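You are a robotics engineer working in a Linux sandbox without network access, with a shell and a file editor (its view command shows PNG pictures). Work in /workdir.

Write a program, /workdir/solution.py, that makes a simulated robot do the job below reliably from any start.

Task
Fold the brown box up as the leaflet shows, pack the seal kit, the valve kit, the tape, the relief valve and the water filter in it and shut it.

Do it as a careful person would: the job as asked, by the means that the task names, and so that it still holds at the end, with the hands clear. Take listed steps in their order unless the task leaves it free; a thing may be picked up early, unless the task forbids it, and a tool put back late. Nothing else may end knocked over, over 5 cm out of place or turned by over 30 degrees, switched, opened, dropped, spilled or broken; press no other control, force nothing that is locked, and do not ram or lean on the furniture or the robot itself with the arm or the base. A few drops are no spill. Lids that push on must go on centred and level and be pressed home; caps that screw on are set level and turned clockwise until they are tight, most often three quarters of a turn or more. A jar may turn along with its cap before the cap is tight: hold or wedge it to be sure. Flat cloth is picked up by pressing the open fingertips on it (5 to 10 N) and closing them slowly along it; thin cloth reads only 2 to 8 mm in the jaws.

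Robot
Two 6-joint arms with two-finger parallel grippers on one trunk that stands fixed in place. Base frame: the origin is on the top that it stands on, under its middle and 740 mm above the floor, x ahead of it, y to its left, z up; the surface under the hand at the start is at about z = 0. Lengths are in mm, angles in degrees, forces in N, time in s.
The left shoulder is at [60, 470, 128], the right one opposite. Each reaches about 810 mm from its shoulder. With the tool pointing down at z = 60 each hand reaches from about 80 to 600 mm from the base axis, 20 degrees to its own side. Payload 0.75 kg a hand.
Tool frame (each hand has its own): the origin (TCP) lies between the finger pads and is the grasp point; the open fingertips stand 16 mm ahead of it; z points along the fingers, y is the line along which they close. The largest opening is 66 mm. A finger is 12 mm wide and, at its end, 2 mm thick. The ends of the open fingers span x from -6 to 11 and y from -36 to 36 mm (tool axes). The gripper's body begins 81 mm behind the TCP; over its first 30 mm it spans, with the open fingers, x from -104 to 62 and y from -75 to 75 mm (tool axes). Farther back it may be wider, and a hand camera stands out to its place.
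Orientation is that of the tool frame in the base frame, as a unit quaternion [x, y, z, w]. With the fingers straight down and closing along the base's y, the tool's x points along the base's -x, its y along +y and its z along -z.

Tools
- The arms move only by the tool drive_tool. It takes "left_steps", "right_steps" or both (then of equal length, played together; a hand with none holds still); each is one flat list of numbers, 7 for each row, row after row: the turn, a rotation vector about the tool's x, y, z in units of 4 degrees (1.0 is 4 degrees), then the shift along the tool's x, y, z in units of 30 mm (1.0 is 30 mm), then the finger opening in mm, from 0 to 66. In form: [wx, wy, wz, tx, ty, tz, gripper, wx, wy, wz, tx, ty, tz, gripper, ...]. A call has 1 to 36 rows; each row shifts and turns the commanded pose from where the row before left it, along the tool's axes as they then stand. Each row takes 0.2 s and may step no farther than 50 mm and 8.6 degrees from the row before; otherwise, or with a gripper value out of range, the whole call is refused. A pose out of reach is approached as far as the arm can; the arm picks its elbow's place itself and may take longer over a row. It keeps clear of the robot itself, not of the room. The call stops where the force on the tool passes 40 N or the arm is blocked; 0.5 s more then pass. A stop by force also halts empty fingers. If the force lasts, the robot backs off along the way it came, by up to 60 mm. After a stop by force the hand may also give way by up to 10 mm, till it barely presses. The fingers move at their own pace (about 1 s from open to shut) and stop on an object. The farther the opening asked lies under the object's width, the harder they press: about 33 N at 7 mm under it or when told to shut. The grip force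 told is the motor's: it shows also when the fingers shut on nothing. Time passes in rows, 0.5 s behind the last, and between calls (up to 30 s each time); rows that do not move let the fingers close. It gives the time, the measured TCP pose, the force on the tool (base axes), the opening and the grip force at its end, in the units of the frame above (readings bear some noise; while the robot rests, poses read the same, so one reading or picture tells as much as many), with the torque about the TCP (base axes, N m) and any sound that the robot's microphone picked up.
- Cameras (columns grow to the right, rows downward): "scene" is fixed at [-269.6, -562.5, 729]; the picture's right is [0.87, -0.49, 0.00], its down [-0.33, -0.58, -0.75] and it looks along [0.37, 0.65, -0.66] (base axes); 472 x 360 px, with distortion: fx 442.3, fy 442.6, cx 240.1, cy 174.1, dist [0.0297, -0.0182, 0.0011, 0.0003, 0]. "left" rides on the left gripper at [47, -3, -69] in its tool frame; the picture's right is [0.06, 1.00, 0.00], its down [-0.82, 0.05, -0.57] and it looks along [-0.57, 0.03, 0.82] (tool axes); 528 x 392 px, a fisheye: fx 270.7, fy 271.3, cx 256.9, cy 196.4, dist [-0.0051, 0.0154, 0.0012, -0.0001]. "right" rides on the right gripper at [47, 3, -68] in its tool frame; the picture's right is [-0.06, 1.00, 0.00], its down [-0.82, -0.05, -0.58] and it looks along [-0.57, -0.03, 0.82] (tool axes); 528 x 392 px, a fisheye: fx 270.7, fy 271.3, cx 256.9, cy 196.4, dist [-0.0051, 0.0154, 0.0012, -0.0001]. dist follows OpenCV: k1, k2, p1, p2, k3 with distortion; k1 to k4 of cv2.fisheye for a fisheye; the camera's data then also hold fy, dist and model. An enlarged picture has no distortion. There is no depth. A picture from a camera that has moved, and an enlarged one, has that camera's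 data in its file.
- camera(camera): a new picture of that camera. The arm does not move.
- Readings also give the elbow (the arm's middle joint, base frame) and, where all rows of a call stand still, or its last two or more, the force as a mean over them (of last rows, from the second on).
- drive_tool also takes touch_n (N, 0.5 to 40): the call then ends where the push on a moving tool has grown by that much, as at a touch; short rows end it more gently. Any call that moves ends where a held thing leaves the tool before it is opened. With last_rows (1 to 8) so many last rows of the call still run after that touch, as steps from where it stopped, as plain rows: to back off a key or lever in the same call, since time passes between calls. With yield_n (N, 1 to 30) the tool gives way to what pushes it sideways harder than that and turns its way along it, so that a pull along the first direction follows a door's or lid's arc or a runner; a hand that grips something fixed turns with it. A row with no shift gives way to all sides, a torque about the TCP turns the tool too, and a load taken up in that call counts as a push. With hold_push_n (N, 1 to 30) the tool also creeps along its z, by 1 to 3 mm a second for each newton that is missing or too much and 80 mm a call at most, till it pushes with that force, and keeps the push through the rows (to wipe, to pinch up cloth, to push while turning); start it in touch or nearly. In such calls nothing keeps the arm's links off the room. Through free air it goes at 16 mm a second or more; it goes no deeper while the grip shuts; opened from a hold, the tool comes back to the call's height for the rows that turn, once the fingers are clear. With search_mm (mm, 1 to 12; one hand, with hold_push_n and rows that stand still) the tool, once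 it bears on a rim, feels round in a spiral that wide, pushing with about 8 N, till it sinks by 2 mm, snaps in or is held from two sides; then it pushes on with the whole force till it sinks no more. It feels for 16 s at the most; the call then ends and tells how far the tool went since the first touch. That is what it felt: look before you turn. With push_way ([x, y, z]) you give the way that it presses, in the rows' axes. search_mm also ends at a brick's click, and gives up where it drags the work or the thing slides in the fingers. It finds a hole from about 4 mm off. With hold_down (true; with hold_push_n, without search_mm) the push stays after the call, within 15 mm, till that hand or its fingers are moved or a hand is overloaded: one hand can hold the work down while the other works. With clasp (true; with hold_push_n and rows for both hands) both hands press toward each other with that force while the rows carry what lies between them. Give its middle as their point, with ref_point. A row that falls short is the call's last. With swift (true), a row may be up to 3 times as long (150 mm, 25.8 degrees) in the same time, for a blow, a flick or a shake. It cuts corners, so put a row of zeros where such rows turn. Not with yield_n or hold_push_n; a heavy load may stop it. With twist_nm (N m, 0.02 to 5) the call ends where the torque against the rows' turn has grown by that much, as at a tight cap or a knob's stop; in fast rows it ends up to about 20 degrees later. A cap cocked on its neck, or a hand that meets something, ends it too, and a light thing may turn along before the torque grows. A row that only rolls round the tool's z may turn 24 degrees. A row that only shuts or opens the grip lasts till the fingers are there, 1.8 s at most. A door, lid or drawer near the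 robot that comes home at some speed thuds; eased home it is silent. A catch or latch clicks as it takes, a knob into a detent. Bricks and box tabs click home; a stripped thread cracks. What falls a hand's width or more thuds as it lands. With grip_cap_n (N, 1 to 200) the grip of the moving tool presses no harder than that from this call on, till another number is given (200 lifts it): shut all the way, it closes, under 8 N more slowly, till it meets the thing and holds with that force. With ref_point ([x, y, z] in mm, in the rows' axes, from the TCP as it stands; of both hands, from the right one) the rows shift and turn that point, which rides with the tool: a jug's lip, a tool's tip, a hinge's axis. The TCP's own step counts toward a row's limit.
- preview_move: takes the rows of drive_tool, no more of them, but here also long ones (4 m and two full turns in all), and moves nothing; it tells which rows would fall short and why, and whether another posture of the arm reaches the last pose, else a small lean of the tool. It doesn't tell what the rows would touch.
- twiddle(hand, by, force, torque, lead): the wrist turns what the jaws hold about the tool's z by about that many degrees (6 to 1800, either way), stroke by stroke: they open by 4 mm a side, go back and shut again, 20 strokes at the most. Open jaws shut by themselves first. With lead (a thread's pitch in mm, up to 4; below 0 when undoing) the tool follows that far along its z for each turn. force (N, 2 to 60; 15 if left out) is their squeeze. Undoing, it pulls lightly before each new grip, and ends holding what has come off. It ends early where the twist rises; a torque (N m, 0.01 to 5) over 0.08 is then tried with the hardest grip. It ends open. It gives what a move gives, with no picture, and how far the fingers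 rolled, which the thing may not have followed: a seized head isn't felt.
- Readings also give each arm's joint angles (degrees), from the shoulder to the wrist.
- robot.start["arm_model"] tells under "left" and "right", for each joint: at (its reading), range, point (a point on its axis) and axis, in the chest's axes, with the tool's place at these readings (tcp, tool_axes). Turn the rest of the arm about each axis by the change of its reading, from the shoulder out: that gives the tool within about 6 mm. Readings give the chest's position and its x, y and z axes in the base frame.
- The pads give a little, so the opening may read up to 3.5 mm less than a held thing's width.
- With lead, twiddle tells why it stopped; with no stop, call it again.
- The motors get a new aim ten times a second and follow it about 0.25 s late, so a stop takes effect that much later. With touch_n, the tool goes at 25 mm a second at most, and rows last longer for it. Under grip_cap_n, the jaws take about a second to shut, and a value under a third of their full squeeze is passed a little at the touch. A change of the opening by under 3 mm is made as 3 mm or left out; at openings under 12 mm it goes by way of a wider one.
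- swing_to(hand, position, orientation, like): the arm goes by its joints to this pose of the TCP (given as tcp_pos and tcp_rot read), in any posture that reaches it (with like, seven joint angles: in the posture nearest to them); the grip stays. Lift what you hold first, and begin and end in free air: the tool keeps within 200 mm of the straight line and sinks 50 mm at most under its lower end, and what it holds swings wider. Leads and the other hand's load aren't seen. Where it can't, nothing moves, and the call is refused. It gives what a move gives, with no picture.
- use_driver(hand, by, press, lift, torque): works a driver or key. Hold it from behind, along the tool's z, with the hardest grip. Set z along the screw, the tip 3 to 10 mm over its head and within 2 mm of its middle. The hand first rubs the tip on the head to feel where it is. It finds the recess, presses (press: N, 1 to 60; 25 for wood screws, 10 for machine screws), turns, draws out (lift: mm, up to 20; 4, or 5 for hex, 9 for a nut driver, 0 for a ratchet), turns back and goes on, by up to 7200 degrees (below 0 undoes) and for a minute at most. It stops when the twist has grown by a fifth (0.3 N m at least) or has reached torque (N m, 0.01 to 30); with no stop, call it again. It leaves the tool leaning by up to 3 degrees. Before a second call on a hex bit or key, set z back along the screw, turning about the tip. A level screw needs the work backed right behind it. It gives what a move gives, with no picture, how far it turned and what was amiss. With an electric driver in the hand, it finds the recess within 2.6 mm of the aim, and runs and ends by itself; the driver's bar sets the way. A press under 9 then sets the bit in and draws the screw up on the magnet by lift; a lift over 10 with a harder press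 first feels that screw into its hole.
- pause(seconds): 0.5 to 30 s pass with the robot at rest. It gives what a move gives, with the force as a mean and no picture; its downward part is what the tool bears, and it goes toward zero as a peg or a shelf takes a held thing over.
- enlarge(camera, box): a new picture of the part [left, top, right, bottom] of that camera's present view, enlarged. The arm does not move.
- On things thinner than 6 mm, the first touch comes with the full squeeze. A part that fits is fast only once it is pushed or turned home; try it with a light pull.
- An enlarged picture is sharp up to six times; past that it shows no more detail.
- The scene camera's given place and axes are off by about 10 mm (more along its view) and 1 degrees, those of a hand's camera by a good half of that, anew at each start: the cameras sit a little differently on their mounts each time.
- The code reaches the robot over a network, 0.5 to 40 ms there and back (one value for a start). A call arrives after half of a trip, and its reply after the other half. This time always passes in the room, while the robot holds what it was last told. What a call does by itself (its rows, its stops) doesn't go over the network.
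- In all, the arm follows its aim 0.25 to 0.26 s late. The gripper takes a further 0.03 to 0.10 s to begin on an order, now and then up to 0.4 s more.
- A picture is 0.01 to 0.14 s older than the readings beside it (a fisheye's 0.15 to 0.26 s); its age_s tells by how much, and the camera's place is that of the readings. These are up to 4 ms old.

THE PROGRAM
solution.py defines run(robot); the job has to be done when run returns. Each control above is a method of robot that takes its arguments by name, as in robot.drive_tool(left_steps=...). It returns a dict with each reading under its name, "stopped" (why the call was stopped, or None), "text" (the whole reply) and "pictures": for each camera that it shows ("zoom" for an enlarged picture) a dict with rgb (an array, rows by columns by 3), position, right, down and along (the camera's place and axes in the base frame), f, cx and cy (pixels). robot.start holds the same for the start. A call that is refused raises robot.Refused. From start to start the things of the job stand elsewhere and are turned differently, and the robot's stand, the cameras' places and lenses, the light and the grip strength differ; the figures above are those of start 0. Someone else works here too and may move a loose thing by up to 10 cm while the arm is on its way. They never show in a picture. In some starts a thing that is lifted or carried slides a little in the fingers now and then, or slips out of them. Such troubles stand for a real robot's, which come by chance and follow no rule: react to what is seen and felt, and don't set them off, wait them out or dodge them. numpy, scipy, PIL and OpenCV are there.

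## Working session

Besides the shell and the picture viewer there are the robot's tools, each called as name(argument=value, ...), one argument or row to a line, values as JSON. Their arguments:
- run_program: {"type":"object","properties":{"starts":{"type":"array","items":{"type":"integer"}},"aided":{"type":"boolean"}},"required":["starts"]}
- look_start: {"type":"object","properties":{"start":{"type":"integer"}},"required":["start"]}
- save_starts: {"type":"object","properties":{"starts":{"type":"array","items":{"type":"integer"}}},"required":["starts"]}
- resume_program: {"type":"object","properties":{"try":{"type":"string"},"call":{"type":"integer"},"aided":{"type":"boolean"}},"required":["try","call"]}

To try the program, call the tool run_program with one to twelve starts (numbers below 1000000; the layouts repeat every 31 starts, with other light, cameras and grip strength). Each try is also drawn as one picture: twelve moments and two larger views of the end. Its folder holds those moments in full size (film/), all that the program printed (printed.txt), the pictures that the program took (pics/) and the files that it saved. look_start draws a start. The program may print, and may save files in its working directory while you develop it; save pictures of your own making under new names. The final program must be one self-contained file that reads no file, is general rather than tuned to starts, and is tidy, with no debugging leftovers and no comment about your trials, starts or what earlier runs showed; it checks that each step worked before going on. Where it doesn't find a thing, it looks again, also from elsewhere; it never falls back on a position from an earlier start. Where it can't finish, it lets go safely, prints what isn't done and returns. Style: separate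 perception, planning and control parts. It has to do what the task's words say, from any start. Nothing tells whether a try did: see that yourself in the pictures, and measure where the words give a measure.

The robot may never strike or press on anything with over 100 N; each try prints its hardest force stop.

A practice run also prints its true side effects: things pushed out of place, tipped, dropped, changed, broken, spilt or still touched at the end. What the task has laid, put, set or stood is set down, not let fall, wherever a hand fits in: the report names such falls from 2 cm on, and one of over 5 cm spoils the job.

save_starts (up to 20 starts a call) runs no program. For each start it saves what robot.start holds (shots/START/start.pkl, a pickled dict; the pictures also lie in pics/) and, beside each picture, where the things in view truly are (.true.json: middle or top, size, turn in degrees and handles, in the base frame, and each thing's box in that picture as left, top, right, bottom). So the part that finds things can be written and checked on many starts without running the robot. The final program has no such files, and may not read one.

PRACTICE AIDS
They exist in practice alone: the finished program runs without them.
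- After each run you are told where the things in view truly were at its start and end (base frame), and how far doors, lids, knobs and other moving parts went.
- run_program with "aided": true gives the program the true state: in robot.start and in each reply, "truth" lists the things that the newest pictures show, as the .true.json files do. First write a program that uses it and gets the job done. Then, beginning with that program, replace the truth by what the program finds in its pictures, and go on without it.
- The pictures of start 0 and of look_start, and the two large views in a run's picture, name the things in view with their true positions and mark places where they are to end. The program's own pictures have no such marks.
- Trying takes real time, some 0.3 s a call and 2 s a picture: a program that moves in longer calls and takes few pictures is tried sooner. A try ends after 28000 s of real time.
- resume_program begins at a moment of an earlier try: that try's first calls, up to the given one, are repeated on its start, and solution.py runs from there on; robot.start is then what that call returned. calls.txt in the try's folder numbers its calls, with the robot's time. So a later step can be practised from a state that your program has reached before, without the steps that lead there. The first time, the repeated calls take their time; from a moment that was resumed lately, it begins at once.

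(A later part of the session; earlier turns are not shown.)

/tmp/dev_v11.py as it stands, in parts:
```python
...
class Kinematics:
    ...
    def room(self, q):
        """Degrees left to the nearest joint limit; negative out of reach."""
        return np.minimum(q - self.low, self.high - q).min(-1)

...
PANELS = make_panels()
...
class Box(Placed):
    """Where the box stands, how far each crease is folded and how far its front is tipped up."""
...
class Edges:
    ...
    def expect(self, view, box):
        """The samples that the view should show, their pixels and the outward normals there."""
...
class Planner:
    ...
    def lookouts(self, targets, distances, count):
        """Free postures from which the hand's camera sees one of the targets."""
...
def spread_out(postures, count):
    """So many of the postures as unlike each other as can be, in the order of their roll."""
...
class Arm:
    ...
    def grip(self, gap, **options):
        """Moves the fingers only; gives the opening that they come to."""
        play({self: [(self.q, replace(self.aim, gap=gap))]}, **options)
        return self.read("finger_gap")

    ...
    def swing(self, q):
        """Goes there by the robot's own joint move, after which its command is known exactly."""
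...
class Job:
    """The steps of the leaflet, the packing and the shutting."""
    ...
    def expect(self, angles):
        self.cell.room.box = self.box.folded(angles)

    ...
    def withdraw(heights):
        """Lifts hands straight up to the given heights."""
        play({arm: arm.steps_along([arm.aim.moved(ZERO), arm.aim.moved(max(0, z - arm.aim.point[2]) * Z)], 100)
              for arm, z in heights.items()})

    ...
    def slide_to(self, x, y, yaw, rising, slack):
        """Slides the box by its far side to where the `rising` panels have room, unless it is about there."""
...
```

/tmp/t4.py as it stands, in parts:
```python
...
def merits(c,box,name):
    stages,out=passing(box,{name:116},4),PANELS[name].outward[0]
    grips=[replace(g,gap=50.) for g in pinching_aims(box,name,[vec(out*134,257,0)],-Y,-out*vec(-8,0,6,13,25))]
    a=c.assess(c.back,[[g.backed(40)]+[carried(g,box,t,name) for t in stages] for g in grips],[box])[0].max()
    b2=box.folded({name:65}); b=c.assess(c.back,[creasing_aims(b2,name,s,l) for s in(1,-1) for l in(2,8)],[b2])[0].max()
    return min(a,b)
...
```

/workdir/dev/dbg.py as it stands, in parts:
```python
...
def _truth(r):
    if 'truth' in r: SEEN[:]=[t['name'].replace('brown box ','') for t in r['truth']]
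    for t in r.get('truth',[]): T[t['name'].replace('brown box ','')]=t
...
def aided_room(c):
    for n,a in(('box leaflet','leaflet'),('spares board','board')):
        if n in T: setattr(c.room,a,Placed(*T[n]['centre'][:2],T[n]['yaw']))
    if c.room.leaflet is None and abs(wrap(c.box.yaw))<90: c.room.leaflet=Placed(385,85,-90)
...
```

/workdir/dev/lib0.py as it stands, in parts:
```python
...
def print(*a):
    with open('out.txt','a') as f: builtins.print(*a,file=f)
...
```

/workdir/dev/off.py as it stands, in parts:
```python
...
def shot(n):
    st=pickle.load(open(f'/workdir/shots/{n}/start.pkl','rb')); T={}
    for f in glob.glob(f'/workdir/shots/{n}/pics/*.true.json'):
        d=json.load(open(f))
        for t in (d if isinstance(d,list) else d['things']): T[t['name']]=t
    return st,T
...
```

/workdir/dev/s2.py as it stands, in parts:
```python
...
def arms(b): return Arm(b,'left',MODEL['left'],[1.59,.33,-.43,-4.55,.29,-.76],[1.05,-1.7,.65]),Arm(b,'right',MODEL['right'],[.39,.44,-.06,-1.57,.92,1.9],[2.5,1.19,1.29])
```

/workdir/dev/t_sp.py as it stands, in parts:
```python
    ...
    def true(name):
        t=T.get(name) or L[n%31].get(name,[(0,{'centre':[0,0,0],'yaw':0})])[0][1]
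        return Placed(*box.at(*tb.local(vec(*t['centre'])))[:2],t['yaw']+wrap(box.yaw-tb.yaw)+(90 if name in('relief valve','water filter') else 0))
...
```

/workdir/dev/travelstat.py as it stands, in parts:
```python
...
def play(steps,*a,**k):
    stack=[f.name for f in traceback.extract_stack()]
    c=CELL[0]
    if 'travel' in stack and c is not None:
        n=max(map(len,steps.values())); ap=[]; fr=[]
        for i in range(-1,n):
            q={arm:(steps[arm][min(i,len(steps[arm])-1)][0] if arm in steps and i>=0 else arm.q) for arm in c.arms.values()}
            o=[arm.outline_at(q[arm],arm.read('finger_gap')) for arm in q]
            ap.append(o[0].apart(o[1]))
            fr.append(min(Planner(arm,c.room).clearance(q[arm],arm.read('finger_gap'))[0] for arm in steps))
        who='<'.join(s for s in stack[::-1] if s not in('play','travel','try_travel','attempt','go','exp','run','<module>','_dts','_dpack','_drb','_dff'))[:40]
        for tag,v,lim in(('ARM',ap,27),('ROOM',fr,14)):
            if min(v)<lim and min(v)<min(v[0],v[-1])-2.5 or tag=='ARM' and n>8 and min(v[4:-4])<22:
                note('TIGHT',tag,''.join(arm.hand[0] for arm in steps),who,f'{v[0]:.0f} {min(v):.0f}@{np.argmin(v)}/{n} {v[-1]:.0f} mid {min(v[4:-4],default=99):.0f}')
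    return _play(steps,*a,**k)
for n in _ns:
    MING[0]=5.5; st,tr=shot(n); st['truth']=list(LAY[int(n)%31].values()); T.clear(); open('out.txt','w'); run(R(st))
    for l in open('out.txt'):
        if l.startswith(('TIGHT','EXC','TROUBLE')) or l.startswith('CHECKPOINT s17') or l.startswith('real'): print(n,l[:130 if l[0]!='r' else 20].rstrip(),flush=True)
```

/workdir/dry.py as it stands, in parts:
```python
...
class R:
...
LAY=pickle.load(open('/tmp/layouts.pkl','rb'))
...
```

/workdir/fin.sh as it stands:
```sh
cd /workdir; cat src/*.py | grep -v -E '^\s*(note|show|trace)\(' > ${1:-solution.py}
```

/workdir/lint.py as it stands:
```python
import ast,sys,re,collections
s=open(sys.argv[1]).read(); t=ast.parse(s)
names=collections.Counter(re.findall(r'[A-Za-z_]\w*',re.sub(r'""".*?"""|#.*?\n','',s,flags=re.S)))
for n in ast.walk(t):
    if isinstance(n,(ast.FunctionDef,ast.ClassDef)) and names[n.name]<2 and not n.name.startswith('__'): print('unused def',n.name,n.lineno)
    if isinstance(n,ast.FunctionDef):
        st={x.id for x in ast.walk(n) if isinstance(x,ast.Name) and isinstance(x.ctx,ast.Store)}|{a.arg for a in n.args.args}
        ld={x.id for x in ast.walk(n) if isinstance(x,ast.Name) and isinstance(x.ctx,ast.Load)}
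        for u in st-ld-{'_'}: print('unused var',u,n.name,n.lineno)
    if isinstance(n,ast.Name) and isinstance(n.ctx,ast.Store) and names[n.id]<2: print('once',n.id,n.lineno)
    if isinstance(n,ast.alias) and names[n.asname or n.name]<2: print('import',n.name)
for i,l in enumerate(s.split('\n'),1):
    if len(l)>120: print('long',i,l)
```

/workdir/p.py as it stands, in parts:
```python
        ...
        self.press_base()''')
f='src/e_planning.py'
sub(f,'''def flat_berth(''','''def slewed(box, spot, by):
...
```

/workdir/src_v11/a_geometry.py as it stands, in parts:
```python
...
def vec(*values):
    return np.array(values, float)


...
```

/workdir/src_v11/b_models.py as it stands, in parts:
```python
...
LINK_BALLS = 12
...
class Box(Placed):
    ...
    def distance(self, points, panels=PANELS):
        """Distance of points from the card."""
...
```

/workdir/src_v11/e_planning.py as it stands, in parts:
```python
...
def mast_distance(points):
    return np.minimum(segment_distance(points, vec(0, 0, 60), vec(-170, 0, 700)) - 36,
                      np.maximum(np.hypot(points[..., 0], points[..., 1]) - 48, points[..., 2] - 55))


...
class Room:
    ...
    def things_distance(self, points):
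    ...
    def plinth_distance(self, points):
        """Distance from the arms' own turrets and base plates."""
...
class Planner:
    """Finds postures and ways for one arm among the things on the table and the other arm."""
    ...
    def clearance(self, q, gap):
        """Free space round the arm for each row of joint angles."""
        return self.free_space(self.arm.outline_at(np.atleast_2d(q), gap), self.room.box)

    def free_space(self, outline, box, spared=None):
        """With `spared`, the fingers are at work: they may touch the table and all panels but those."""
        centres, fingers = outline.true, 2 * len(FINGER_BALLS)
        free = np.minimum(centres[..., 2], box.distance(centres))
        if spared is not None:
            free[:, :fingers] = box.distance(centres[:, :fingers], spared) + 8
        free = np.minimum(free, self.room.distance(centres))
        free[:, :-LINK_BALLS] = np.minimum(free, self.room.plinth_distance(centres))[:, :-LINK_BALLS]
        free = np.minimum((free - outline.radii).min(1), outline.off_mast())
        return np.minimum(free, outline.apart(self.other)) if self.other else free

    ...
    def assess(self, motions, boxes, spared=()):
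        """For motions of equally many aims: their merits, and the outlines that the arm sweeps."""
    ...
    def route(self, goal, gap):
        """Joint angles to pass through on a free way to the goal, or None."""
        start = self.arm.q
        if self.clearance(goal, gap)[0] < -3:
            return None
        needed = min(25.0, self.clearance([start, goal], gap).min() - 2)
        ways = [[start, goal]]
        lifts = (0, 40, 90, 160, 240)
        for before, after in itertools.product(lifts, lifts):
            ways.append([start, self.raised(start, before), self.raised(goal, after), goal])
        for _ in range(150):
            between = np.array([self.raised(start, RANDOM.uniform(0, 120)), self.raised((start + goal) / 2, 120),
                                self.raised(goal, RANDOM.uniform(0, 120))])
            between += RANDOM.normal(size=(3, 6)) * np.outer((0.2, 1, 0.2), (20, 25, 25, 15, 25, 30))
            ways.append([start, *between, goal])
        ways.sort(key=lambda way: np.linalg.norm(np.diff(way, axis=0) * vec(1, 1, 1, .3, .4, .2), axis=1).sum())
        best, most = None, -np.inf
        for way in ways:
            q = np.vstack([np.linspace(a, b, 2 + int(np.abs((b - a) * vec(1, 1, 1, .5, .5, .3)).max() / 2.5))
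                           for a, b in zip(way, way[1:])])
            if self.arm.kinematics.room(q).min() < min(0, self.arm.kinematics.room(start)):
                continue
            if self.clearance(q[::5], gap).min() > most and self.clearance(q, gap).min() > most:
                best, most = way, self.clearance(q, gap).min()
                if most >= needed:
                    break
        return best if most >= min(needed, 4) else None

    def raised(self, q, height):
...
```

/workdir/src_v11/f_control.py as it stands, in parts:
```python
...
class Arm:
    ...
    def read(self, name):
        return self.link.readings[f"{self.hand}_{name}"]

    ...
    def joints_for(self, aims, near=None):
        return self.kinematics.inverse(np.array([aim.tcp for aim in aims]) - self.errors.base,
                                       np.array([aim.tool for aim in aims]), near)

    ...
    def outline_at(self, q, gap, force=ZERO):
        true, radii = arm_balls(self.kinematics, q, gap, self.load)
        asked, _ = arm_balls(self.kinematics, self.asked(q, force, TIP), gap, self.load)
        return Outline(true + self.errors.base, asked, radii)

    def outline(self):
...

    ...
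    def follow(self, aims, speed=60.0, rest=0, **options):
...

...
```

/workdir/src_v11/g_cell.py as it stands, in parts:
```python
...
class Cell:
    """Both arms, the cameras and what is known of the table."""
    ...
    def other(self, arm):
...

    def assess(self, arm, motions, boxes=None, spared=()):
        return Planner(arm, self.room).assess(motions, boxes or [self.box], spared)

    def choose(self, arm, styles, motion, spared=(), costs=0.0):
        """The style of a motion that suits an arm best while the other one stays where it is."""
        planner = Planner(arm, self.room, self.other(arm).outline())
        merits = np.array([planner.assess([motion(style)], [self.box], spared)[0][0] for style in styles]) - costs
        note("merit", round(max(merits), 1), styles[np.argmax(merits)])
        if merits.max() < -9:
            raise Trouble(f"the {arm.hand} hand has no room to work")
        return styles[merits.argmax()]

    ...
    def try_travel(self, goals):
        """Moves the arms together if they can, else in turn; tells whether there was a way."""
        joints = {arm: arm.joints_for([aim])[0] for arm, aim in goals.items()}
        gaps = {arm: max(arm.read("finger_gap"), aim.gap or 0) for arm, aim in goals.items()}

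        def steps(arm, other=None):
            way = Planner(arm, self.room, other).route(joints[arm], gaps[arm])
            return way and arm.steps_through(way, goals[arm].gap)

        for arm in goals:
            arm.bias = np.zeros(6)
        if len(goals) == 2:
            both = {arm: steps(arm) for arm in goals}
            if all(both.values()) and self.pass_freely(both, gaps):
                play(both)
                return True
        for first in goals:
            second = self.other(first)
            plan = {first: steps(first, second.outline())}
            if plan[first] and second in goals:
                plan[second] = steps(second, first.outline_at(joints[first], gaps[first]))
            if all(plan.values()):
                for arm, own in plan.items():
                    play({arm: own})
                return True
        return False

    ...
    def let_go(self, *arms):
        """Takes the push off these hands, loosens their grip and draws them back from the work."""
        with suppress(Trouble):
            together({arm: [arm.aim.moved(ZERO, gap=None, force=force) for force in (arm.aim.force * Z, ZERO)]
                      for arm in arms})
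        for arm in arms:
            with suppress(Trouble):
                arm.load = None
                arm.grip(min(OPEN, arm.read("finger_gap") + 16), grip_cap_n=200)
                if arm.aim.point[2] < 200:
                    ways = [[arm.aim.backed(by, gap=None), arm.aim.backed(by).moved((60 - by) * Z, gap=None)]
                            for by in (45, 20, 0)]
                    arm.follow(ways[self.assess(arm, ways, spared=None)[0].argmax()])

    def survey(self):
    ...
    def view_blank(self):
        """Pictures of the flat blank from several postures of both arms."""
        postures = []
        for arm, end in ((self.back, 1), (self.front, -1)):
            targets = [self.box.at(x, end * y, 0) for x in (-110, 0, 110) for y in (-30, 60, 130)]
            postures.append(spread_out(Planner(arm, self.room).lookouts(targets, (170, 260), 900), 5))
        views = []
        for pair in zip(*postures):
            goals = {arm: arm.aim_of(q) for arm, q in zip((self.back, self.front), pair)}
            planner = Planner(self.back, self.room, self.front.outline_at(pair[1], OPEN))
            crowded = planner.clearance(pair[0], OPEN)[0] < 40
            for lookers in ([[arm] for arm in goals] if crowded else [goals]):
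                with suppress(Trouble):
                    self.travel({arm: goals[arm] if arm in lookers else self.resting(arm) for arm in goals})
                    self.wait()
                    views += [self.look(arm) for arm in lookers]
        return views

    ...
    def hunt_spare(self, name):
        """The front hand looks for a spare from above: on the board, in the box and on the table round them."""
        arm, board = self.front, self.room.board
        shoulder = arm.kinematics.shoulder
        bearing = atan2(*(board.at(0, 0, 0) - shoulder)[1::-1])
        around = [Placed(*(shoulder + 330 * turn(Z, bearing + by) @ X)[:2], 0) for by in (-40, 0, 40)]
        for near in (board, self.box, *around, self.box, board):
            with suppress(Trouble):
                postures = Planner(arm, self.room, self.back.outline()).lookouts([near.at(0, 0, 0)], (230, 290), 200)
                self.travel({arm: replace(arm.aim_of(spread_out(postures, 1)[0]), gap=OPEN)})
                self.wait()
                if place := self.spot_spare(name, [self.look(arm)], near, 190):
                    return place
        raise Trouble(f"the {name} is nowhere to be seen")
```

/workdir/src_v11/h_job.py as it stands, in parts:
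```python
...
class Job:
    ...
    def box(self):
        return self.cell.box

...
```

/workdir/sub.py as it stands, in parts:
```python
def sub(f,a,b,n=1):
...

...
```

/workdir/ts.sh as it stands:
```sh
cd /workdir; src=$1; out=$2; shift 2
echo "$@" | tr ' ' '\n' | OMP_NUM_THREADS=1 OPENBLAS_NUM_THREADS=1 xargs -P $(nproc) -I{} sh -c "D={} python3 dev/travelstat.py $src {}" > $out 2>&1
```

View /workdir/view/z624.png

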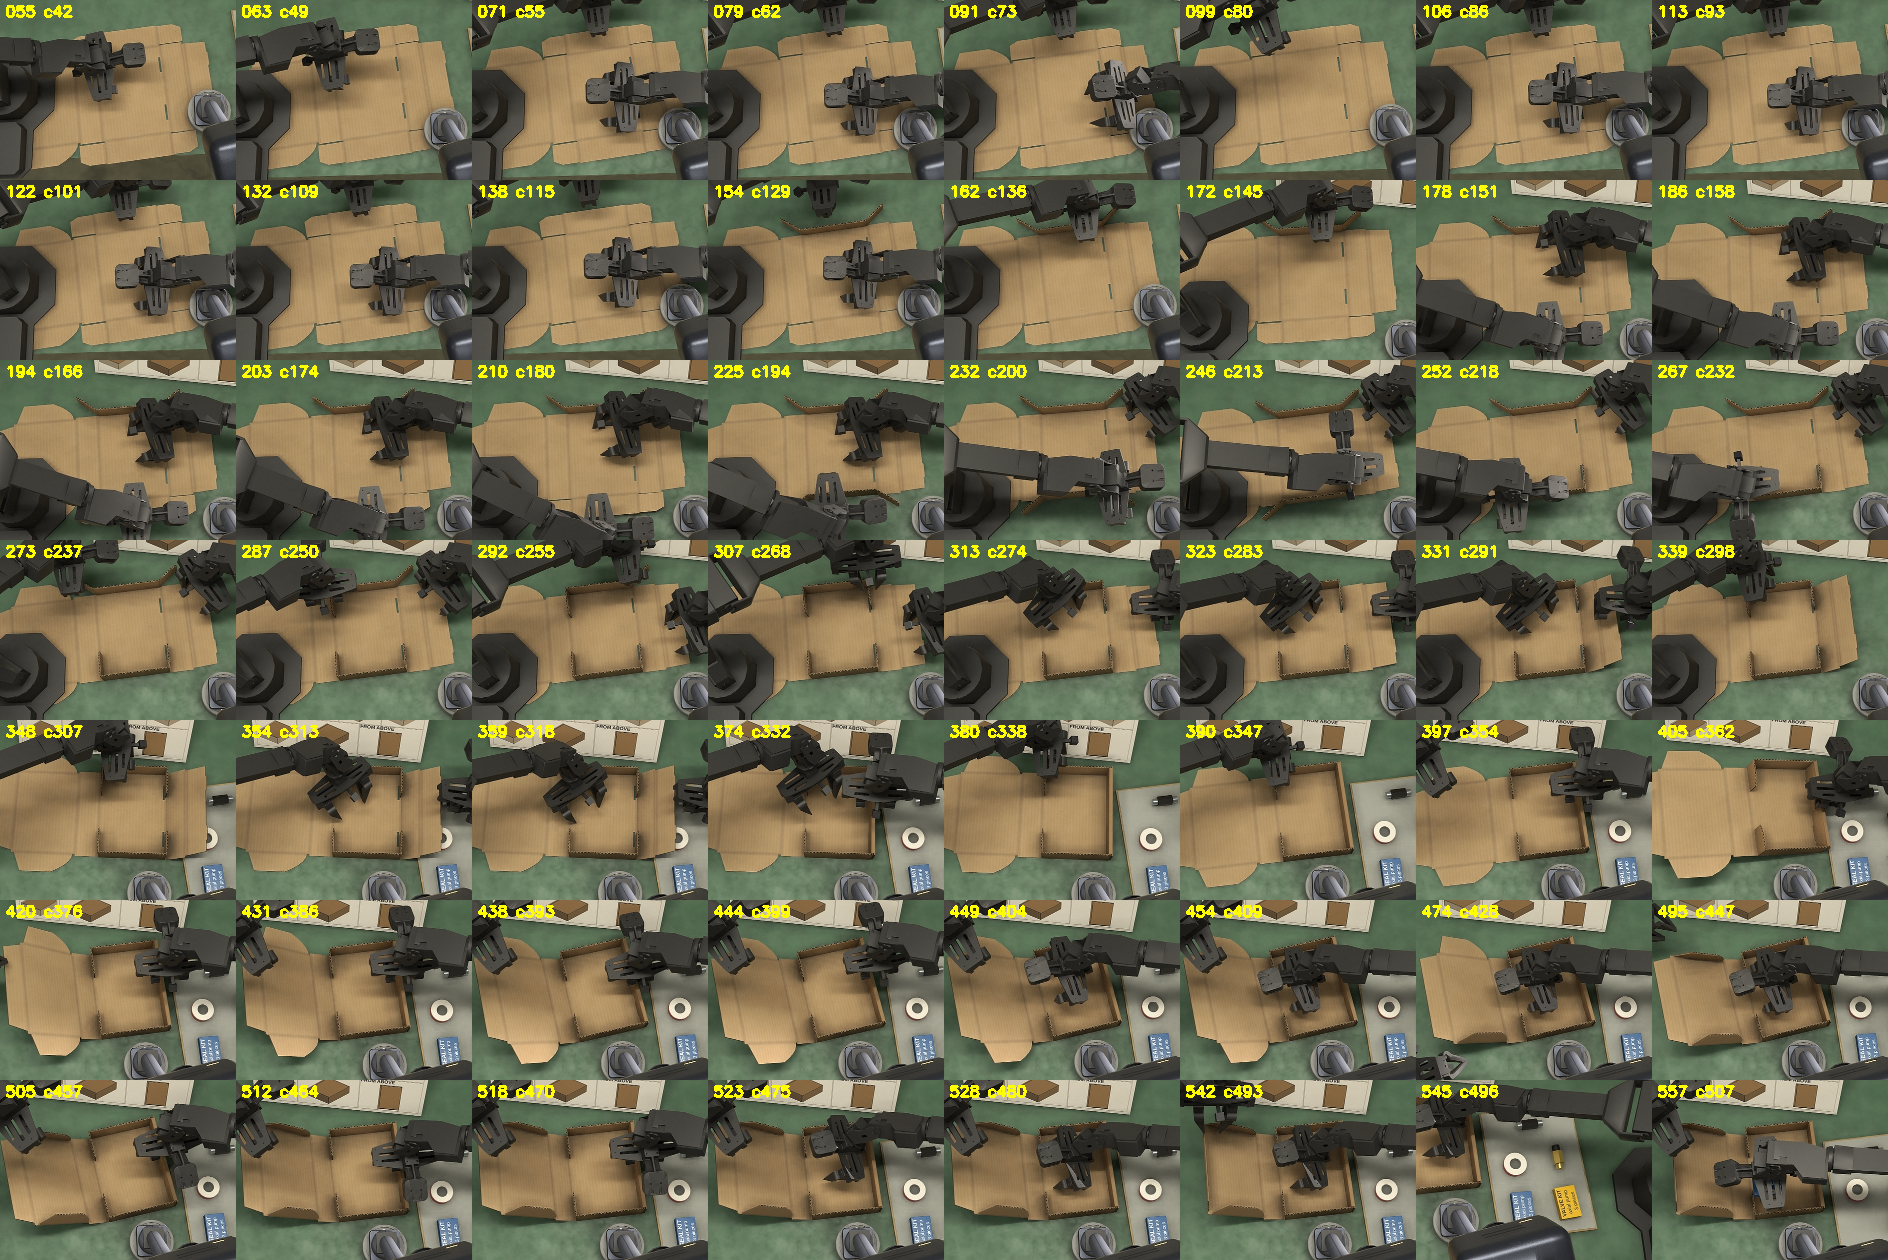

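View /workdir/view/z633.png

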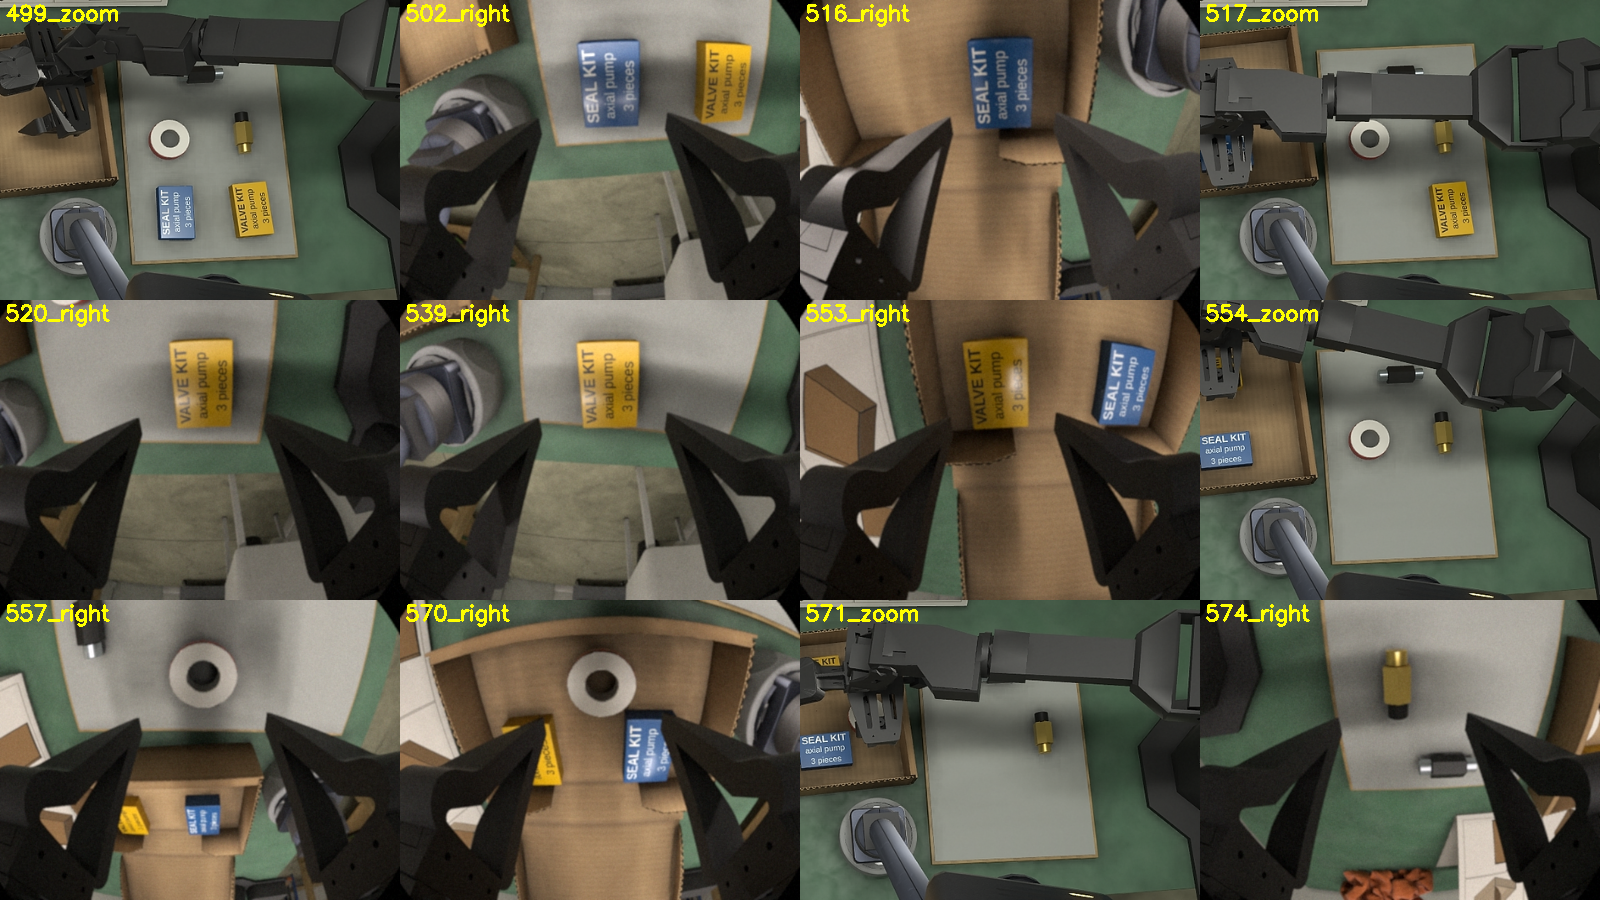

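```bash
cd /workdir && python3 - <<'E'
from sub import sub
sub('src/e_planning.py','''    def free_space(self, outline, box, spared=None):
''','''    def margins(self, q, gap):
        """The least free space over these rows of joint angles: toward anything, and toward the other arm."""
        apart = self.arm.outline_at(np.array(q), gap).apart(self.other).min() if self.other else 1e3
        return vec(self.clearance(q, gap).min(), apart)

    def free_space(self, outline, box, spared=None):
''')
sub('src/e_planning.py','''        needed = min(25.0, self.clearance([start, goal], gap).min() - 2)
''','''        least, wished = np.minimum(self.margins([start, goal], gap) - 2, ((4, 20), (25, 35)))

        def surplus(q):
            margins = self.margins(q, gap)
            return (margins - wished).min() if (margins >= least).all() else -np.inf

''')
sub('src/e_planning.py','''            if self.clearance(q[::5], gap).min() > most and self.clearance(q, gap).min() > most:
                best, most = way, self.clearance(q, gap).min()
                if most >= needed:
                    break
        return best if most >= min(needed, 4) else None
''','''            if surplus(q[::5]) > most and (found := surplus(q)) > most:
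                best, most = way, found
                if most >= 0:
                    break
        return best
''')
sub('src/g_cell.py','''        """Moves the arms together if they can, else in turn; tells whether there was a way."""
        joints = {arm: arm.joints_for([aim])[0] for arm, aim in goals.items()}
        gaps = {arm: max(arm.read("finger_gap"), aim.gap or 0) for arm, aim in goals.items()}
''','''        """Moves the arms together if they can, else first the one that makes room; tells whether there was a way."""
        joints = {arm: arm.joints_for([aim])[0] for arm, aim in goals.items()}
        gaps = {arm: max(arm.read("finger_gap"), aim.gap or 0) for arm, aim in goals.items()}
        arrived = {arm: arm.outline_at(joints[arm], gaps[arm]) for arm in goals}
        room_left = {arm: arrived[arm].apart(self.other(arm).outline()) for arm in goals}
''')
sub('src/g_cell.py','''        for first in goals:
            second = self.other(first)
            plan = {first: steps(first, second.outline())}
            if plan[first] and second in goals:
                plan[second] = steps(second, first.outline_at(joints[first], gaps[first]))
''','''        for first in sorted(goals, key=room_left.get, reverse=True):
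            second = self.other(first)
            plan = {first: steps(first, second.outline())}
            if plan[first] and second in goals:
                plan[second] = room_left[first] > 25 and steps(second, arrived[first])
''')
sub('src/g_cell.py','''                    arm.follow(ways[self.assess(arm, ways, spared=None)[0].argmax()])
''','''                    merits, _ = Planner(arm, self.room, self.other(arm).outline()).assess(ways, [self.box], None)
                    arm.follow(ways[merits.argmax()])
''')
E
cat src/*.py dev/dbg.py dev/e.py > /tmp/dev_v12.py; time ./ts.sh /tmp/dev_v12.py /tmp/ts12.txt 631 30 2 16 22 18 7 4; cat /tmp/ts12.txt
```

```text
631 CHECKPOINT s17 640
631 real 60 cpu 60 [196
30 TIGHT ARM r view_blank<_ready<setup 6 6@0/28 302 mid 17
30 CHECKPOINT s17 638
30 real 61 cpu 61 [91 1
16 CHECKPOINT s17 613
16 real 59 cpu 58 [192
2 CHECKPOINT s17 637
2 real 60 cpu 60 [186
22 TIGHT ARM l raise_wing<fold_wing 138 1@15/42 147 mid 1
22 CHECKPOINT s17 643
22 real 60 cpu 60 [88 1
18 CHECKPOINT s17 669
18 real 61 cpu 60 [60 1
7 CHECKPOINT s17 640
7 real 60 cpu 59 [32 1
4 TIGHT ROOM lr view_blank<_ready<setup 55 10@9/41 49 mid 10
4 CHECKPOINT s17 638
4 real 59 cpu 59 [56 1
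real	4m5.147s
user	7m17.148s
sys	0m39.875s
```

```bash
cd /workdir && python3 - <<'E'
from sub import sub
g='src/g_cell.py'
sub(g,'''    def assess(self, arm, motions, boxes=None, spared=()):
''','''    def planner(self, arm):
        """Plans for one arm while the other one stays where it is."""
        return Planner(arm, self.room, self.other(arm).outline())

    def assess(self, arm, motions, boxes=None, spared=()):
''')
sub(g,'''        """The style of a motion that suits an arm best while the other one stays where it is."""
        planner = Planner(arm, self.room, self.other(arm).outline())
''','''        """The style of a motion that suits an arm best."""
        planner = self.planner(arm)
''')
sub(g,'''                    merits, _ = Planner(arm, self.room, self.other(arm).outline()).assess(ways, [self.box], None)
                    arm.follow(ways[merits.argmax()])
''','''                    arm.follow(ways[self.planner(arm).assess(ways, [self.box], None)[0].argmax()])
''')
sub(g,'spread_out(Planner(arm, self.room).lookouts(','spread_out(self.planner(arm).lookouts(')
sub(g,'Planner(arm, self.room, self.back.outline()).lookouts(','self.planner(arm).lookouts(')
sub('dev/travelstat.py',"o=[arm.outline_at(q[arm],arm.read('finger_gap')) for arm in q]","o=[arm.outline_at(q[arm],arm.read('finger_gap')) if arm in steps else arm.outline() for arm in q]")
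E
cat src/*.py dev/dbg.py dev/e.py > /tmp/dev_v12.py
cat > dev/re631.py <<'E'
import sys
_s=sys.argv[1]; sys.argv=['x',_s]
exec(open('/workdir/dev/travelstat.py').read())
def note(*a,once=None): once or print(*a)
st,tr=shot(631); st['truth']=list(LAY[631%31].values()); _truth(st)
for bx,by,yaw in((196,-150,183),(200,-145,182),(192,-140,184),(198,-155,180),(205,-148,185)):
    r=R(st); c=Cell(r); CELL[0]=c; c.room.box=Box(bx,by,yaw); aided_room(c); c.back,c.front=c.arms['right'],c.arms['left']
    for h,q,g in(('left',vec(-79.8,39.1,78.4,-.7,27.7,2.7),66),('right',vec(44.4,29.4,79.6,12.8,89.7,-56.4),0)):
        c.arms[h].swing(q); c.arms[h].grip(g)
    j=Job(c); nm=f'{j.far} side'; j.expect({nm:92,**{e:-36 for e in PANELS if PANELS[e].parent==nm}})
    j.withdraw({c.front:25,c.back:75}); print('box',bx,by,yaw)
    show=lambda *a:None
    j.slide_to(168,220,0,[],12)
E
(echo OLD; D=o python3 dev/re631.py /tmp/dev_v11.py | grep -v berth) > /tmp/o.txt 2>&1 & (echo NEW; D=n python3 dev/re631.py /tmp/dev_v12.py | grep -v berth) > /tmp/n.txt 2>&1; wait; cat /tmp/o.txt /tmp/n.txt
time ./ts.sh /tmp/dev_v12.py /tmp/ts12.txt 30 22 11 0 1 3 5 6 8 9 10 12 13 14; grep -v real /tmp/ts12.txt
```

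```text
OLD
box 196 -150 183
way [ 182.  -182.5  180.5] 14
TIGHT ARM l approach<slide_to 12 12@0/24 203 mid 16
box 200 -145 182
way [ 184. -180.  180.] 14
box 192 -140 184
way [ 180.  -177.5  181. ] 14
TIGHT ARM r approach<slide_to 80 1@9/9 1 mid 19
TIGHT ARM l approach<slide_to 6 5@1/25 193 mid 20
box 198 -155 180
way [ 183. -185.  179.] 14
box 205 -148 185
way [ 186.5 -181.5  181.5] 14
NEW
box 196 -150 183
way [ 182.  -182.5  180.5] 14
box 200 -145 182
way [ 184. -180.  180.] 14
box 192 -140 184
way [ 180.  -177.5  181. ] 14
box 198 -155 180
way [ 183. -185.  179.] 14
box 205 -148 185
way [ 186.5 -181.5  181.5] 14
30 CHECKPOINT s17 637
22 TIGHT ARM l raise_back 12 12@0/26 180 mid 15
22 TIGHT ROOM l raise_wing<fold_wing 1 -3@32/39 19 mid -3
22 CHECKPOINT s17 659
11 CHECKPOINT s17 636
0 CHECKPOINT s17 648
1 TIGHT ARM l raise_back 18 18@0/21 185 mid 21
1 CHECKPOINT s17 617
3 CHECKPOINT s17 619
5 CHECKPOINT s17 633
6 TIGHT ARM l raise_back 18 18@0/21 185 mid 21
6 CHECKPOINT s17 616
8 CHECKPOINT s17 629
9 CHECKPOINT s17 625
10 TIGHT ARM l raise_back 17 17@0/18 204 mid 20
10 CHECKPOINT s17 612
12 CHECKPOINT s17 653
13 TIGHT ARM l raise_back 15 15@0/21 182 mid 21
13 CHECKPOINT s17 626
14 TIGHT ROOM l raise_wing<fold_wing 1 -3@36/41 19 mid -3
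14 CHECKPOINT s17 628
real	7m13.708s
user	12m52.176s
sys	1m5.153s
```

```bash
cd /workdir && sed -n '/def raise_wing/,/def turn_flap/p' src/h_job.py && python3 - <<'E'
from sub import sub
sub('dev/travelstat.py',"""mid {min(v[4:-4],default=99):.0f}')
""","""mid {min(v[4:-4],default=99):.0f}')
                if tag=='ROOM':
                    for arm in steps:
                        for nm,qq in(('start',arm.q),('worst',steps[arm][min(np.argmin(v)-1,len(steps[arm])-1)][0])):
                            o=arm.outline_at(qq,arm.read('finger_gap')); d={'thing':c.room.things_distance(o.true),'mast':mast_distance(o.true),'box':c.box.distance(o.true),'table':o.true[:,2],'plinth':np.r_[c.room.plinth_distance(o.true)[:-LINK_BALLS],[999]*LINK_BALLS]}
                            note('TIGHT   ',nm,*[f'{k}{(x-o.radii).argmin()}:{(x-o.radii).min():.0f}' for k,x in d.items()])
""")
E
UP=10 ./ts.sh /tmp/dev_v12.py /tmp/ts12.txt 22 14; grep -v real /tmp/ts12.txt
```

```text
    def raise_wing(self, name):
        cell, folder, box = self.cell, self.cell.back, self.box
        stages, out = passing(box, {name: 116}, 19), PANELS[name].outward[0]
        grips = [replace(grip, gap=50.0) for grip in
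                 pinching_aims(box, name, [vec(out * 134, 257, 0)], -Y, -out * vec(-8, 0, 6, 13, 25))]
        grip = grips[cell.choose(folder, range(len(grips)), lambda index: [grips[index].backed(40)] + [
            carried(grips[index], box, there, name) for there in stages[::3]])]
        cell.travel({folder: grip.backed(40)})
        folder.trim()
        self.turn_panel(folder, name, grip, stages, 4, {name: 65})

    def fold_wing(self, name):
        """Leaflet step 8, first half."""
        if self.box.lid_slope < 28:
            self.cell.let_go(self.cell.front)
            self.raise_back()
        self.press_base()
        if self.box.angles[name] < 50:
            self.raise_wing(name)
        cell, folder = self.cell, self.cell.back
        aims = creasing_aims(self.box, name, *cell.choose(folder, list(itertools.product((1, -1), (2, 8))),
                                                          lambda style: creasing_aims(self.box, name, *style)))
        cell.travel({folder: aims[0]})
        folder.trim()
        self.work(folder, aims[:4])
        show(folder, "swept")
        self.work(folder, aims[4:])
        cell.wait(6)
        show(folder, f"flat {folder.read('finger_gap')} {folder.read('finger_force')}")
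        self.check_grip(folder, name, most=9)
        folder.grip(22)
        self.work(folder, [aim.moved(ZERO) for aim in aims[3::-1]])
        show(folder, "out")
        self.expect({name: 101})
        cell.measure([name], ["back", "lid"])
        if self.box.angles[name] < 80:
            raise Trouble(f"the {name} has sprung back")

    def turn_flap(self, goals, seconds, resting):
14 TIGHT ROOM l raise_wing<fold_wing 1 -3@36/41 19 mid -3
14 TIGHT    start thing39:74 mast17:278 box16:1 table56:83 plinth36:60
14 TIGHT    worst thing54:267 mast10:176 box17:-3 table56:83 plinth32:89
22 TIGHT ARM l raise_back 12 12@0/26 180 mid 15
22 TIGHT ROOM l raise_wing<fold_wing 1 -3@32/39 19 mid -3
22 TIGHT    start thing39:80 mast17:274 box16:1 table56:83 plinth36:54
22 TIGHT    worst thing55:237 mast39:155 box16:-3 table56:83 plinth27:110
```

```bash
cd /workdir && ./fin.sh && python3 lint.py solution.py; python3 -c "import solution" && cp solution.py final_v12.py && rm -rf src_v12 && cp -r src src_v12 && grep -n -i "truth\|open(\|pickle\|note(\|show(" solution.py | head
```

```text
unused def run 2574
```

run_program(
  starts=[713,715,716,718,724,727,730,731,734,735,740,743],
)

```text
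start 713: the program ran to its end; ended at 989 s after 601 calls; force stops 0; side effects: none; picture: runs/077_start713/film.png
truly, at the start (base frame, mm): brown box middle [79.0, 160.0, 2.0], turned 8.0 degrees; seal kit middle [27.0, -129.0, 22.0], turned -6.0 degrees; brown box inside top [79.0, 162.0, 3.0], turned 8.0 degrees; valve kit middle [21.0, -229.0, 22.0], turned -1.0 degrees; tape middle [127.0, -136.0, 21.0], turned -94.0 degrees; relief valve middle [126.0, -236.0, 23.0], turned -94.0 degrees; water filter middle [214.0, -192.0, 23.0], turned -4.0 degrees; brown box right lid wing middle [169.0, 391.0, 2.0], turned to 0.0 degrees (shut 90.0, open 0.0); brown box right back ear middle [195.0, 286.0, 2.0], turned to 0.0 degrees (shut 90.0, open 0.0); spares board middle [109.0, -185.0, 6.0], turned -94.0 degrees; brown box right side middle [211.0, 180.0, 2.0], turned to 0.0 degrees (shut 90.0, open 0.0); box leaflet middle [395.0, 89.0, 133.0], turned -90.0 degrees; brown box lid middle [49.0, 369.0, 2.0], turned to 0.0 degrees (shut 90.0, open 0.0); brown box back wall middle [64.0, 268.0, 2.0], turned to -0.0 degrees (shut 90.0, open 0.0); orange t-shirt middle [616.0, -284.0, 46.0], its own corners (two of the hem, then the upper outer ends) [[518.0, -241.0, 2.0], [550.0, -260.0, 1.0], [520.0, -324.0, 30.0], [520.0, -309.0, 4.0]], the middle of its top edge [675.0, -305.0, 79.0], 12% lying open
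truly, at the end (base frame, mm): brown box middle [174.0, 21.0, 2.0], turned 3.0 degrees; brown box back wall middle [169.0, 103.0, 28.0], turned to 87.8 degrees (shut 90.0, open 0.0); brown box wall top middle [178.0, -57.0, 55.0], turned to 79.4 degrees (shut 90.0, open 0.0); spares board middle [109.0, -185.0, 6.0], turned -94.0 degrees; brown box left back ear middle [92.0, 95.0, 28.0], turned to 89.5 degrees (shut 90.0, open 0.0); brown box front wall middle [179.0, -61.0, 28.0], turned to 89.6 degrees (shut 90.0, open 0.0); brown box lid middle [173.0, 28.0, 52.0], turned to 93.8 degrees (shut 90.0, open 0.0); brown box inner wall middle [178.0, -54.0, 30.0], turned to 99.7 degrees (shut 90.0, open 0.0); brown box lid flap middle [178.0, -49.0, 28.0], turned to 86.0 degrees (shut 90.0, open 0.0); box leaflet middle [399.0, 86.0, 133.0], turned -91.0 degrees; brown box right lid wing middle [271.0, 31.0, 32.0], turned to 101.6 degrees (shut 90.0, open 0.0); brown box right side middle [280.0, 27.0, 28.0], turned to 91.2 degrees (shut 90.0, open 0.0); brown box left lid wing middle [76.0, 19.0, 32.0], turned to 101.9 degrees (shut 90.0, open 0.0); brown box left side middle [67.0, 15.0, 28.0], turned to 89.8 degrees (shut 90.0, open 0.0)
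truly, parts that move: brown box right lid wing turns from 90 (shut) to 0 (open) degrees: 0 at the start, -1.3 to 172 on the way, 101.6 at the end; brown box right back ear turns from 90 (shut) to 0 (open) degrees: 0 at the start, -69.6 to 154.7 on the way, 90.1 at the end; brown box right side turns from 90 (shut) to 0 (open) degrees: 0 at the start, 0 to 158.3 on the way, 91.2 at the end; brown box lid turns from 90 (shut) to 0 (open) degrees: 0 at the start, -0.7 to 93.8 on the way, 93.8 at the end; brown box back wall turns from 90 (shut) to 0 (open) degrees: -0 at the start, -1.4 to 90.5 on the way, 87.8 at the end; brown box right front ear turns from 90 (shut) to 0 (open) degrees: -0 at the start, -69.6 to 152.6 on the way, 89.6 at the end; brown box front wall turns from 90 (shut) to 0 (open) degrees: -0 at the start, -1.1 to 90.5 on the way, 89.6 at the end; brown box left side turns from 90 (shut) to 0 (open) degrees: 0 at the start, 0 to 156.8 on the way, 89.8 at the end
Trying again: the valve kit does not come down to the floor.
The box is folded, packed and shut.

start 715: the program ran to its end; ended at 953 s after 600 calls; force stops 1, the hardest at 40 N; side effects: none; picture: runs/077_start715/film.png
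truly, at the start (base frame, mm): brown box middle [186.0, -96.0, 2.0], turned -165.0 degrees; seal kit middle [210.0, 186.0, 22.0], turned 177.0 degrees; brown box inside top [186.0, -98.0, 3.0], turned -165.0 degrees; valve kit middle [212.0, 286.0, 22.0], turned -178.0 degrees; tape middle [110.0, 189.0, 21.0], turned 89.0 degrees; relief valve middle [107.0, 289.0, 23.0], turned 89.0 degrees; water filter middle [21.0, 241.0, 23.0], turned 179.0 degrees; brown box lid flap middle [265.0, -395.0, 2.0], turned to 0.0 degrees (shut 90.0, open 0.0); brown box left lid wing middle [359.0, -272.0, 2.0], turned to 0.0 degrees (shut 90.0, open 0.0); brown box lid middle [240.0, -300.0, 2.0], turned to -0.0 degrees (shut 90.0, open 0.0); brown box right lid wing middle [123.0, -335.0, 2.0], turned to 0.0 degrees (shut 90.0, open 0.0); brown box left back ear middle [342.0, -166.0, 2.0], turned to 0.0 degrees (shut 90.0, open 0.0); brown box back wall middle [214.0, -201.0, 2.0], turned to -0.0 degrees (shut 90.0, open 0.0); spares board middle [126.0, 239.0, 6.0], turned 89.0 degrees; brown box right back ear middle [85.0, -234.0, 2.0], turned to 0.0 degrees (shut 90.0, open 0.0)
truly, at the end (base frame, mm): brown box middle [181.0, -30.0, 2.0], turned 177.0 degrees; spares board middle [126.0, 239.0, 6.0], turned 89.0 degrees; brown box back wall middle [176.0, -112.0, 28.0], turned to 87.8 degrees (shut 90.0, open 0.0); brown box wall top middle [186.0, 49.0, 55.0], turned to 79.1 degrees (shut 90.0, open 0.0); brown box lid middle [181.0, -37.0, 51.0], turned to 94.6 degrees (shut 90.0, open 0.0); brown box front wall middle [186.0, 52.0, 28.0], turned to 89.6 degrees (shut 90.0, open 0.0); brown box inner wall middle [186.0, 45.0, 30.0], turned to 100.0 degrees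 (shut 90.0, open 0.0); brown box lid flap middle [186.0, 40.0, 26.0], turned to 85.2 degrees (shut 90.0, open 0.0); brown box left lid wing middle [279.0, -40.0, 31.0], turned to 101.8 degrees (shut 90.0, open 0.0); brown box left side middle [287.0, -36.0, 28.0], turned to 91.2 degrees (shut 90.0, open 0.0); brown box right lid wing middle [83.0, -28.0, 31.0], turned to 101.8 degrees (shut 90.0, open 0.0); brown box right side middle [76.0, -23.0, 28.0], turned to 91.2 degrees (shut 90.0, open 0.0)
truly, parts that move: brown box lid flap turns from 90 (shut) to 0 (open) degrees: 0 at the start, -26.7 to 123.8 on the way, 85.2 at the end; brown box left lid wing turns from 90 (shut) to 0 (open) degrees: 0 at the start, 0 to 172 on the way, 101.8 at the end; brown box lid turns from 90 (shut) to 0 (open) degrees: -0 at the start, -0.6 to 94.6 on the way, 94.6 at the end; brown box right lid wing turns from 90 (shut) to 0 (open) degrees: 0 at the start, 0 to 172 on the way, 101.8 at the end; brown box left back ear turns from 90 (shut) to 0 (open) degrees: 0 at the start, -70.9 to 155.6 on the way, 89.5 at the end; brown box back wall turns from 90 (shut) to 0 (open) degrees: -0 at the start, -1.4 to 90.5 on the way, 87.8 at the end; brown box right back ear turns from 90 (shut) to 0 (open) degrees: 0 at the start, -71.9 to 152.4 on the way, 89.5 at the end; brown box inner wall turns from 90 (shut) to 0 (open) degrees: -0 at the start, -0.2 to 111 on the way, 100 at the end
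Trying again: stopped in row 4 (left hand): the force on the tool passed its limit at 40 N (the readings are from after the stop); the commanded pose is now the measured one.
The box is folded, packed and shut.

start 716: the program ran to its end; ended at 964 s after 553 calls; force stops 0; side effects: none; picture: runs/077_start716/film.png
truly, at the start (base frame, mm): brown box middle [88.0, 169.0, 2.0], turned 15.0 degrees; seal kit middle [29.0, -149.0, 22.0], turned -14.0 degrees; brown box inside top [87.0, 170.0, 3.0], turned 15.0 degrees; valve kit middle [9.0, -247.0, 22.0], turned -9.0 degrees; tape middle [127.0, -170.0, 21.0], turned -102.0 degrees; relief valve middle [112.0, -269.0, 23.0], turned -102.0 degrees; water filter middle [205.0, -237.0, 23.0], turned -12.0 degrees; brown box right lid wing middle [151.0, 408.0, 2.0], turned to 0.0 degrees (shut 90.0, open 0.0); orange t-shirt middle [616.0, -284.0, 46.0], its own corners (two of the hem, then the upper outer ends) [[518.0, -241.0, 2.0], [550.0, -260.0, 1.0], [520.0, -324.0, 30.0], [520.0, -309.0, 4.0]], the middle of its top edge [675.0, -305.0, 79.0], 12% lying open; brown box right back ear middle [189.0, 307.0, 2.0], turned to 0.0 degrees (shut 90.0, open 0.0); brown box right side middle [216.0, 203.0, 2.0], turned to 0.0 degrees (shut 90.0, open 0.0); spares board middle [102.0, -216.0, 6.0], turned -102.0 degrees; box leaflet middle [390.0, 80.0, 133.0], turned -92.0 degrees
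truly, at the end (base frame, mm): brown box middle [165.0, 43.0, 2.0], turned 6.0 degrees; seal kit middle [29.0, -149.0, 22.0], turned -14.0 degrees; brown box inside top [165.0, 44.0, 3.0], turned 6.0 degrees; valve kit middle [9.0, -247.0, 22.0], turned -9.0 degrees; tape middle [127.0, -170.0, 21.0], turned -102.0 degrees; relief valve middle [112.0, -269.0, 23.0], turned -102.0 degrees; water filter middle [205.0, -237.0, 23.0], turned -12.0 degrees; brown box lid flap middle [137.0, 307.0, 136.0], turned to -4.2 degrees (shut 90.0, open 0.0); brown box right lid wing middle [243.0, 230.0, 93.0], turned to 103.6 degrees (shut 90.0, open 0.0); brown box lid middle [145.0, 229.0, 76.0], turned to 8.6 degrees (shut 90.0, open 0.0); brown box left lid wing middle [49.0, 209.0, 93.0], turned to 101.6 degrees (shut 90.0, open 0.0); brown box right back ear middle [233.0, 128.0, 27.0], turned to 90.4 degrees (shut 90.0, open 0.0); brown box back wall middle [154.0, 147.0, 15.0], turned to 29.9 degrees (shut 90.0, open 0.0); spares board middle [102.0, -216.0, 6.0], turned -102.0 degrees; brown box left back ear middle [80.0, 113.0, 28.0], turned to 89.7 degrees (shut 90.0, open 0.0); brown box wall top middle [173.0, -35.0, 55.0], turned to 78.5 degrees (shut 90.0, open 0.0)
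truly, parts that move: brown box right lid wing turns from 90 (shut) to 0 (open) degrees: 0 at the start, -0.1 to 172 on the way, 103.6 at the end; brown box right back ear turns from 90 (shut) to 0 (open) degrees: 0 at the start, -68.9 to 154.7 on the way, 90.4 at the end; brown box right side turns from 90 (shut) to 0 (open) degrees: 0 at the start, 0 to 158 on the way, 91.2 at the end; brown box back wall turns from 90 (shut) to 0 (open) degrees: -0 at the start, -1.4 to 33.5 on the way, 29.9 at the end; brown box right front ear turns from 90 (shut) to 0 (open) degrees: -0 at the start, -69 to 153.6 on the way, 89.6 at the end; brown box front wall turns from 90 (shut) to 0 (open) degrees: -0 at the start, -3.5 to 90.4 on the way, 89.6 at the end; brown box lid turns from 90 (shut) to 0 (open) degrees: 0 at the start, -0.6 to 29 on the way, 8.6 at the end; brown box left back ear turns from 90 (shut) to 0 (open) degrees: 0 at the start, -70.3 to 152.9 on the way, 89.7 at the end
Trying again: the right wing has sprung back.
Trying again: the right wing has sprung back.
Trying again: the right wing has sprung back.
Trying again: the right wing has sprung back.
Stopped because the right wing has sprung back. Not done: fold the right wing in; fold the flap in; pack the seal kit; pack the valve kit; pack the tape; pack the relief valve; pack the water filter; shut the lid.

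start 718: the program ran to its end; ended at 918 s after 560 calls; force stops 0; side effects: none; picture: runs/077_start718/film.png
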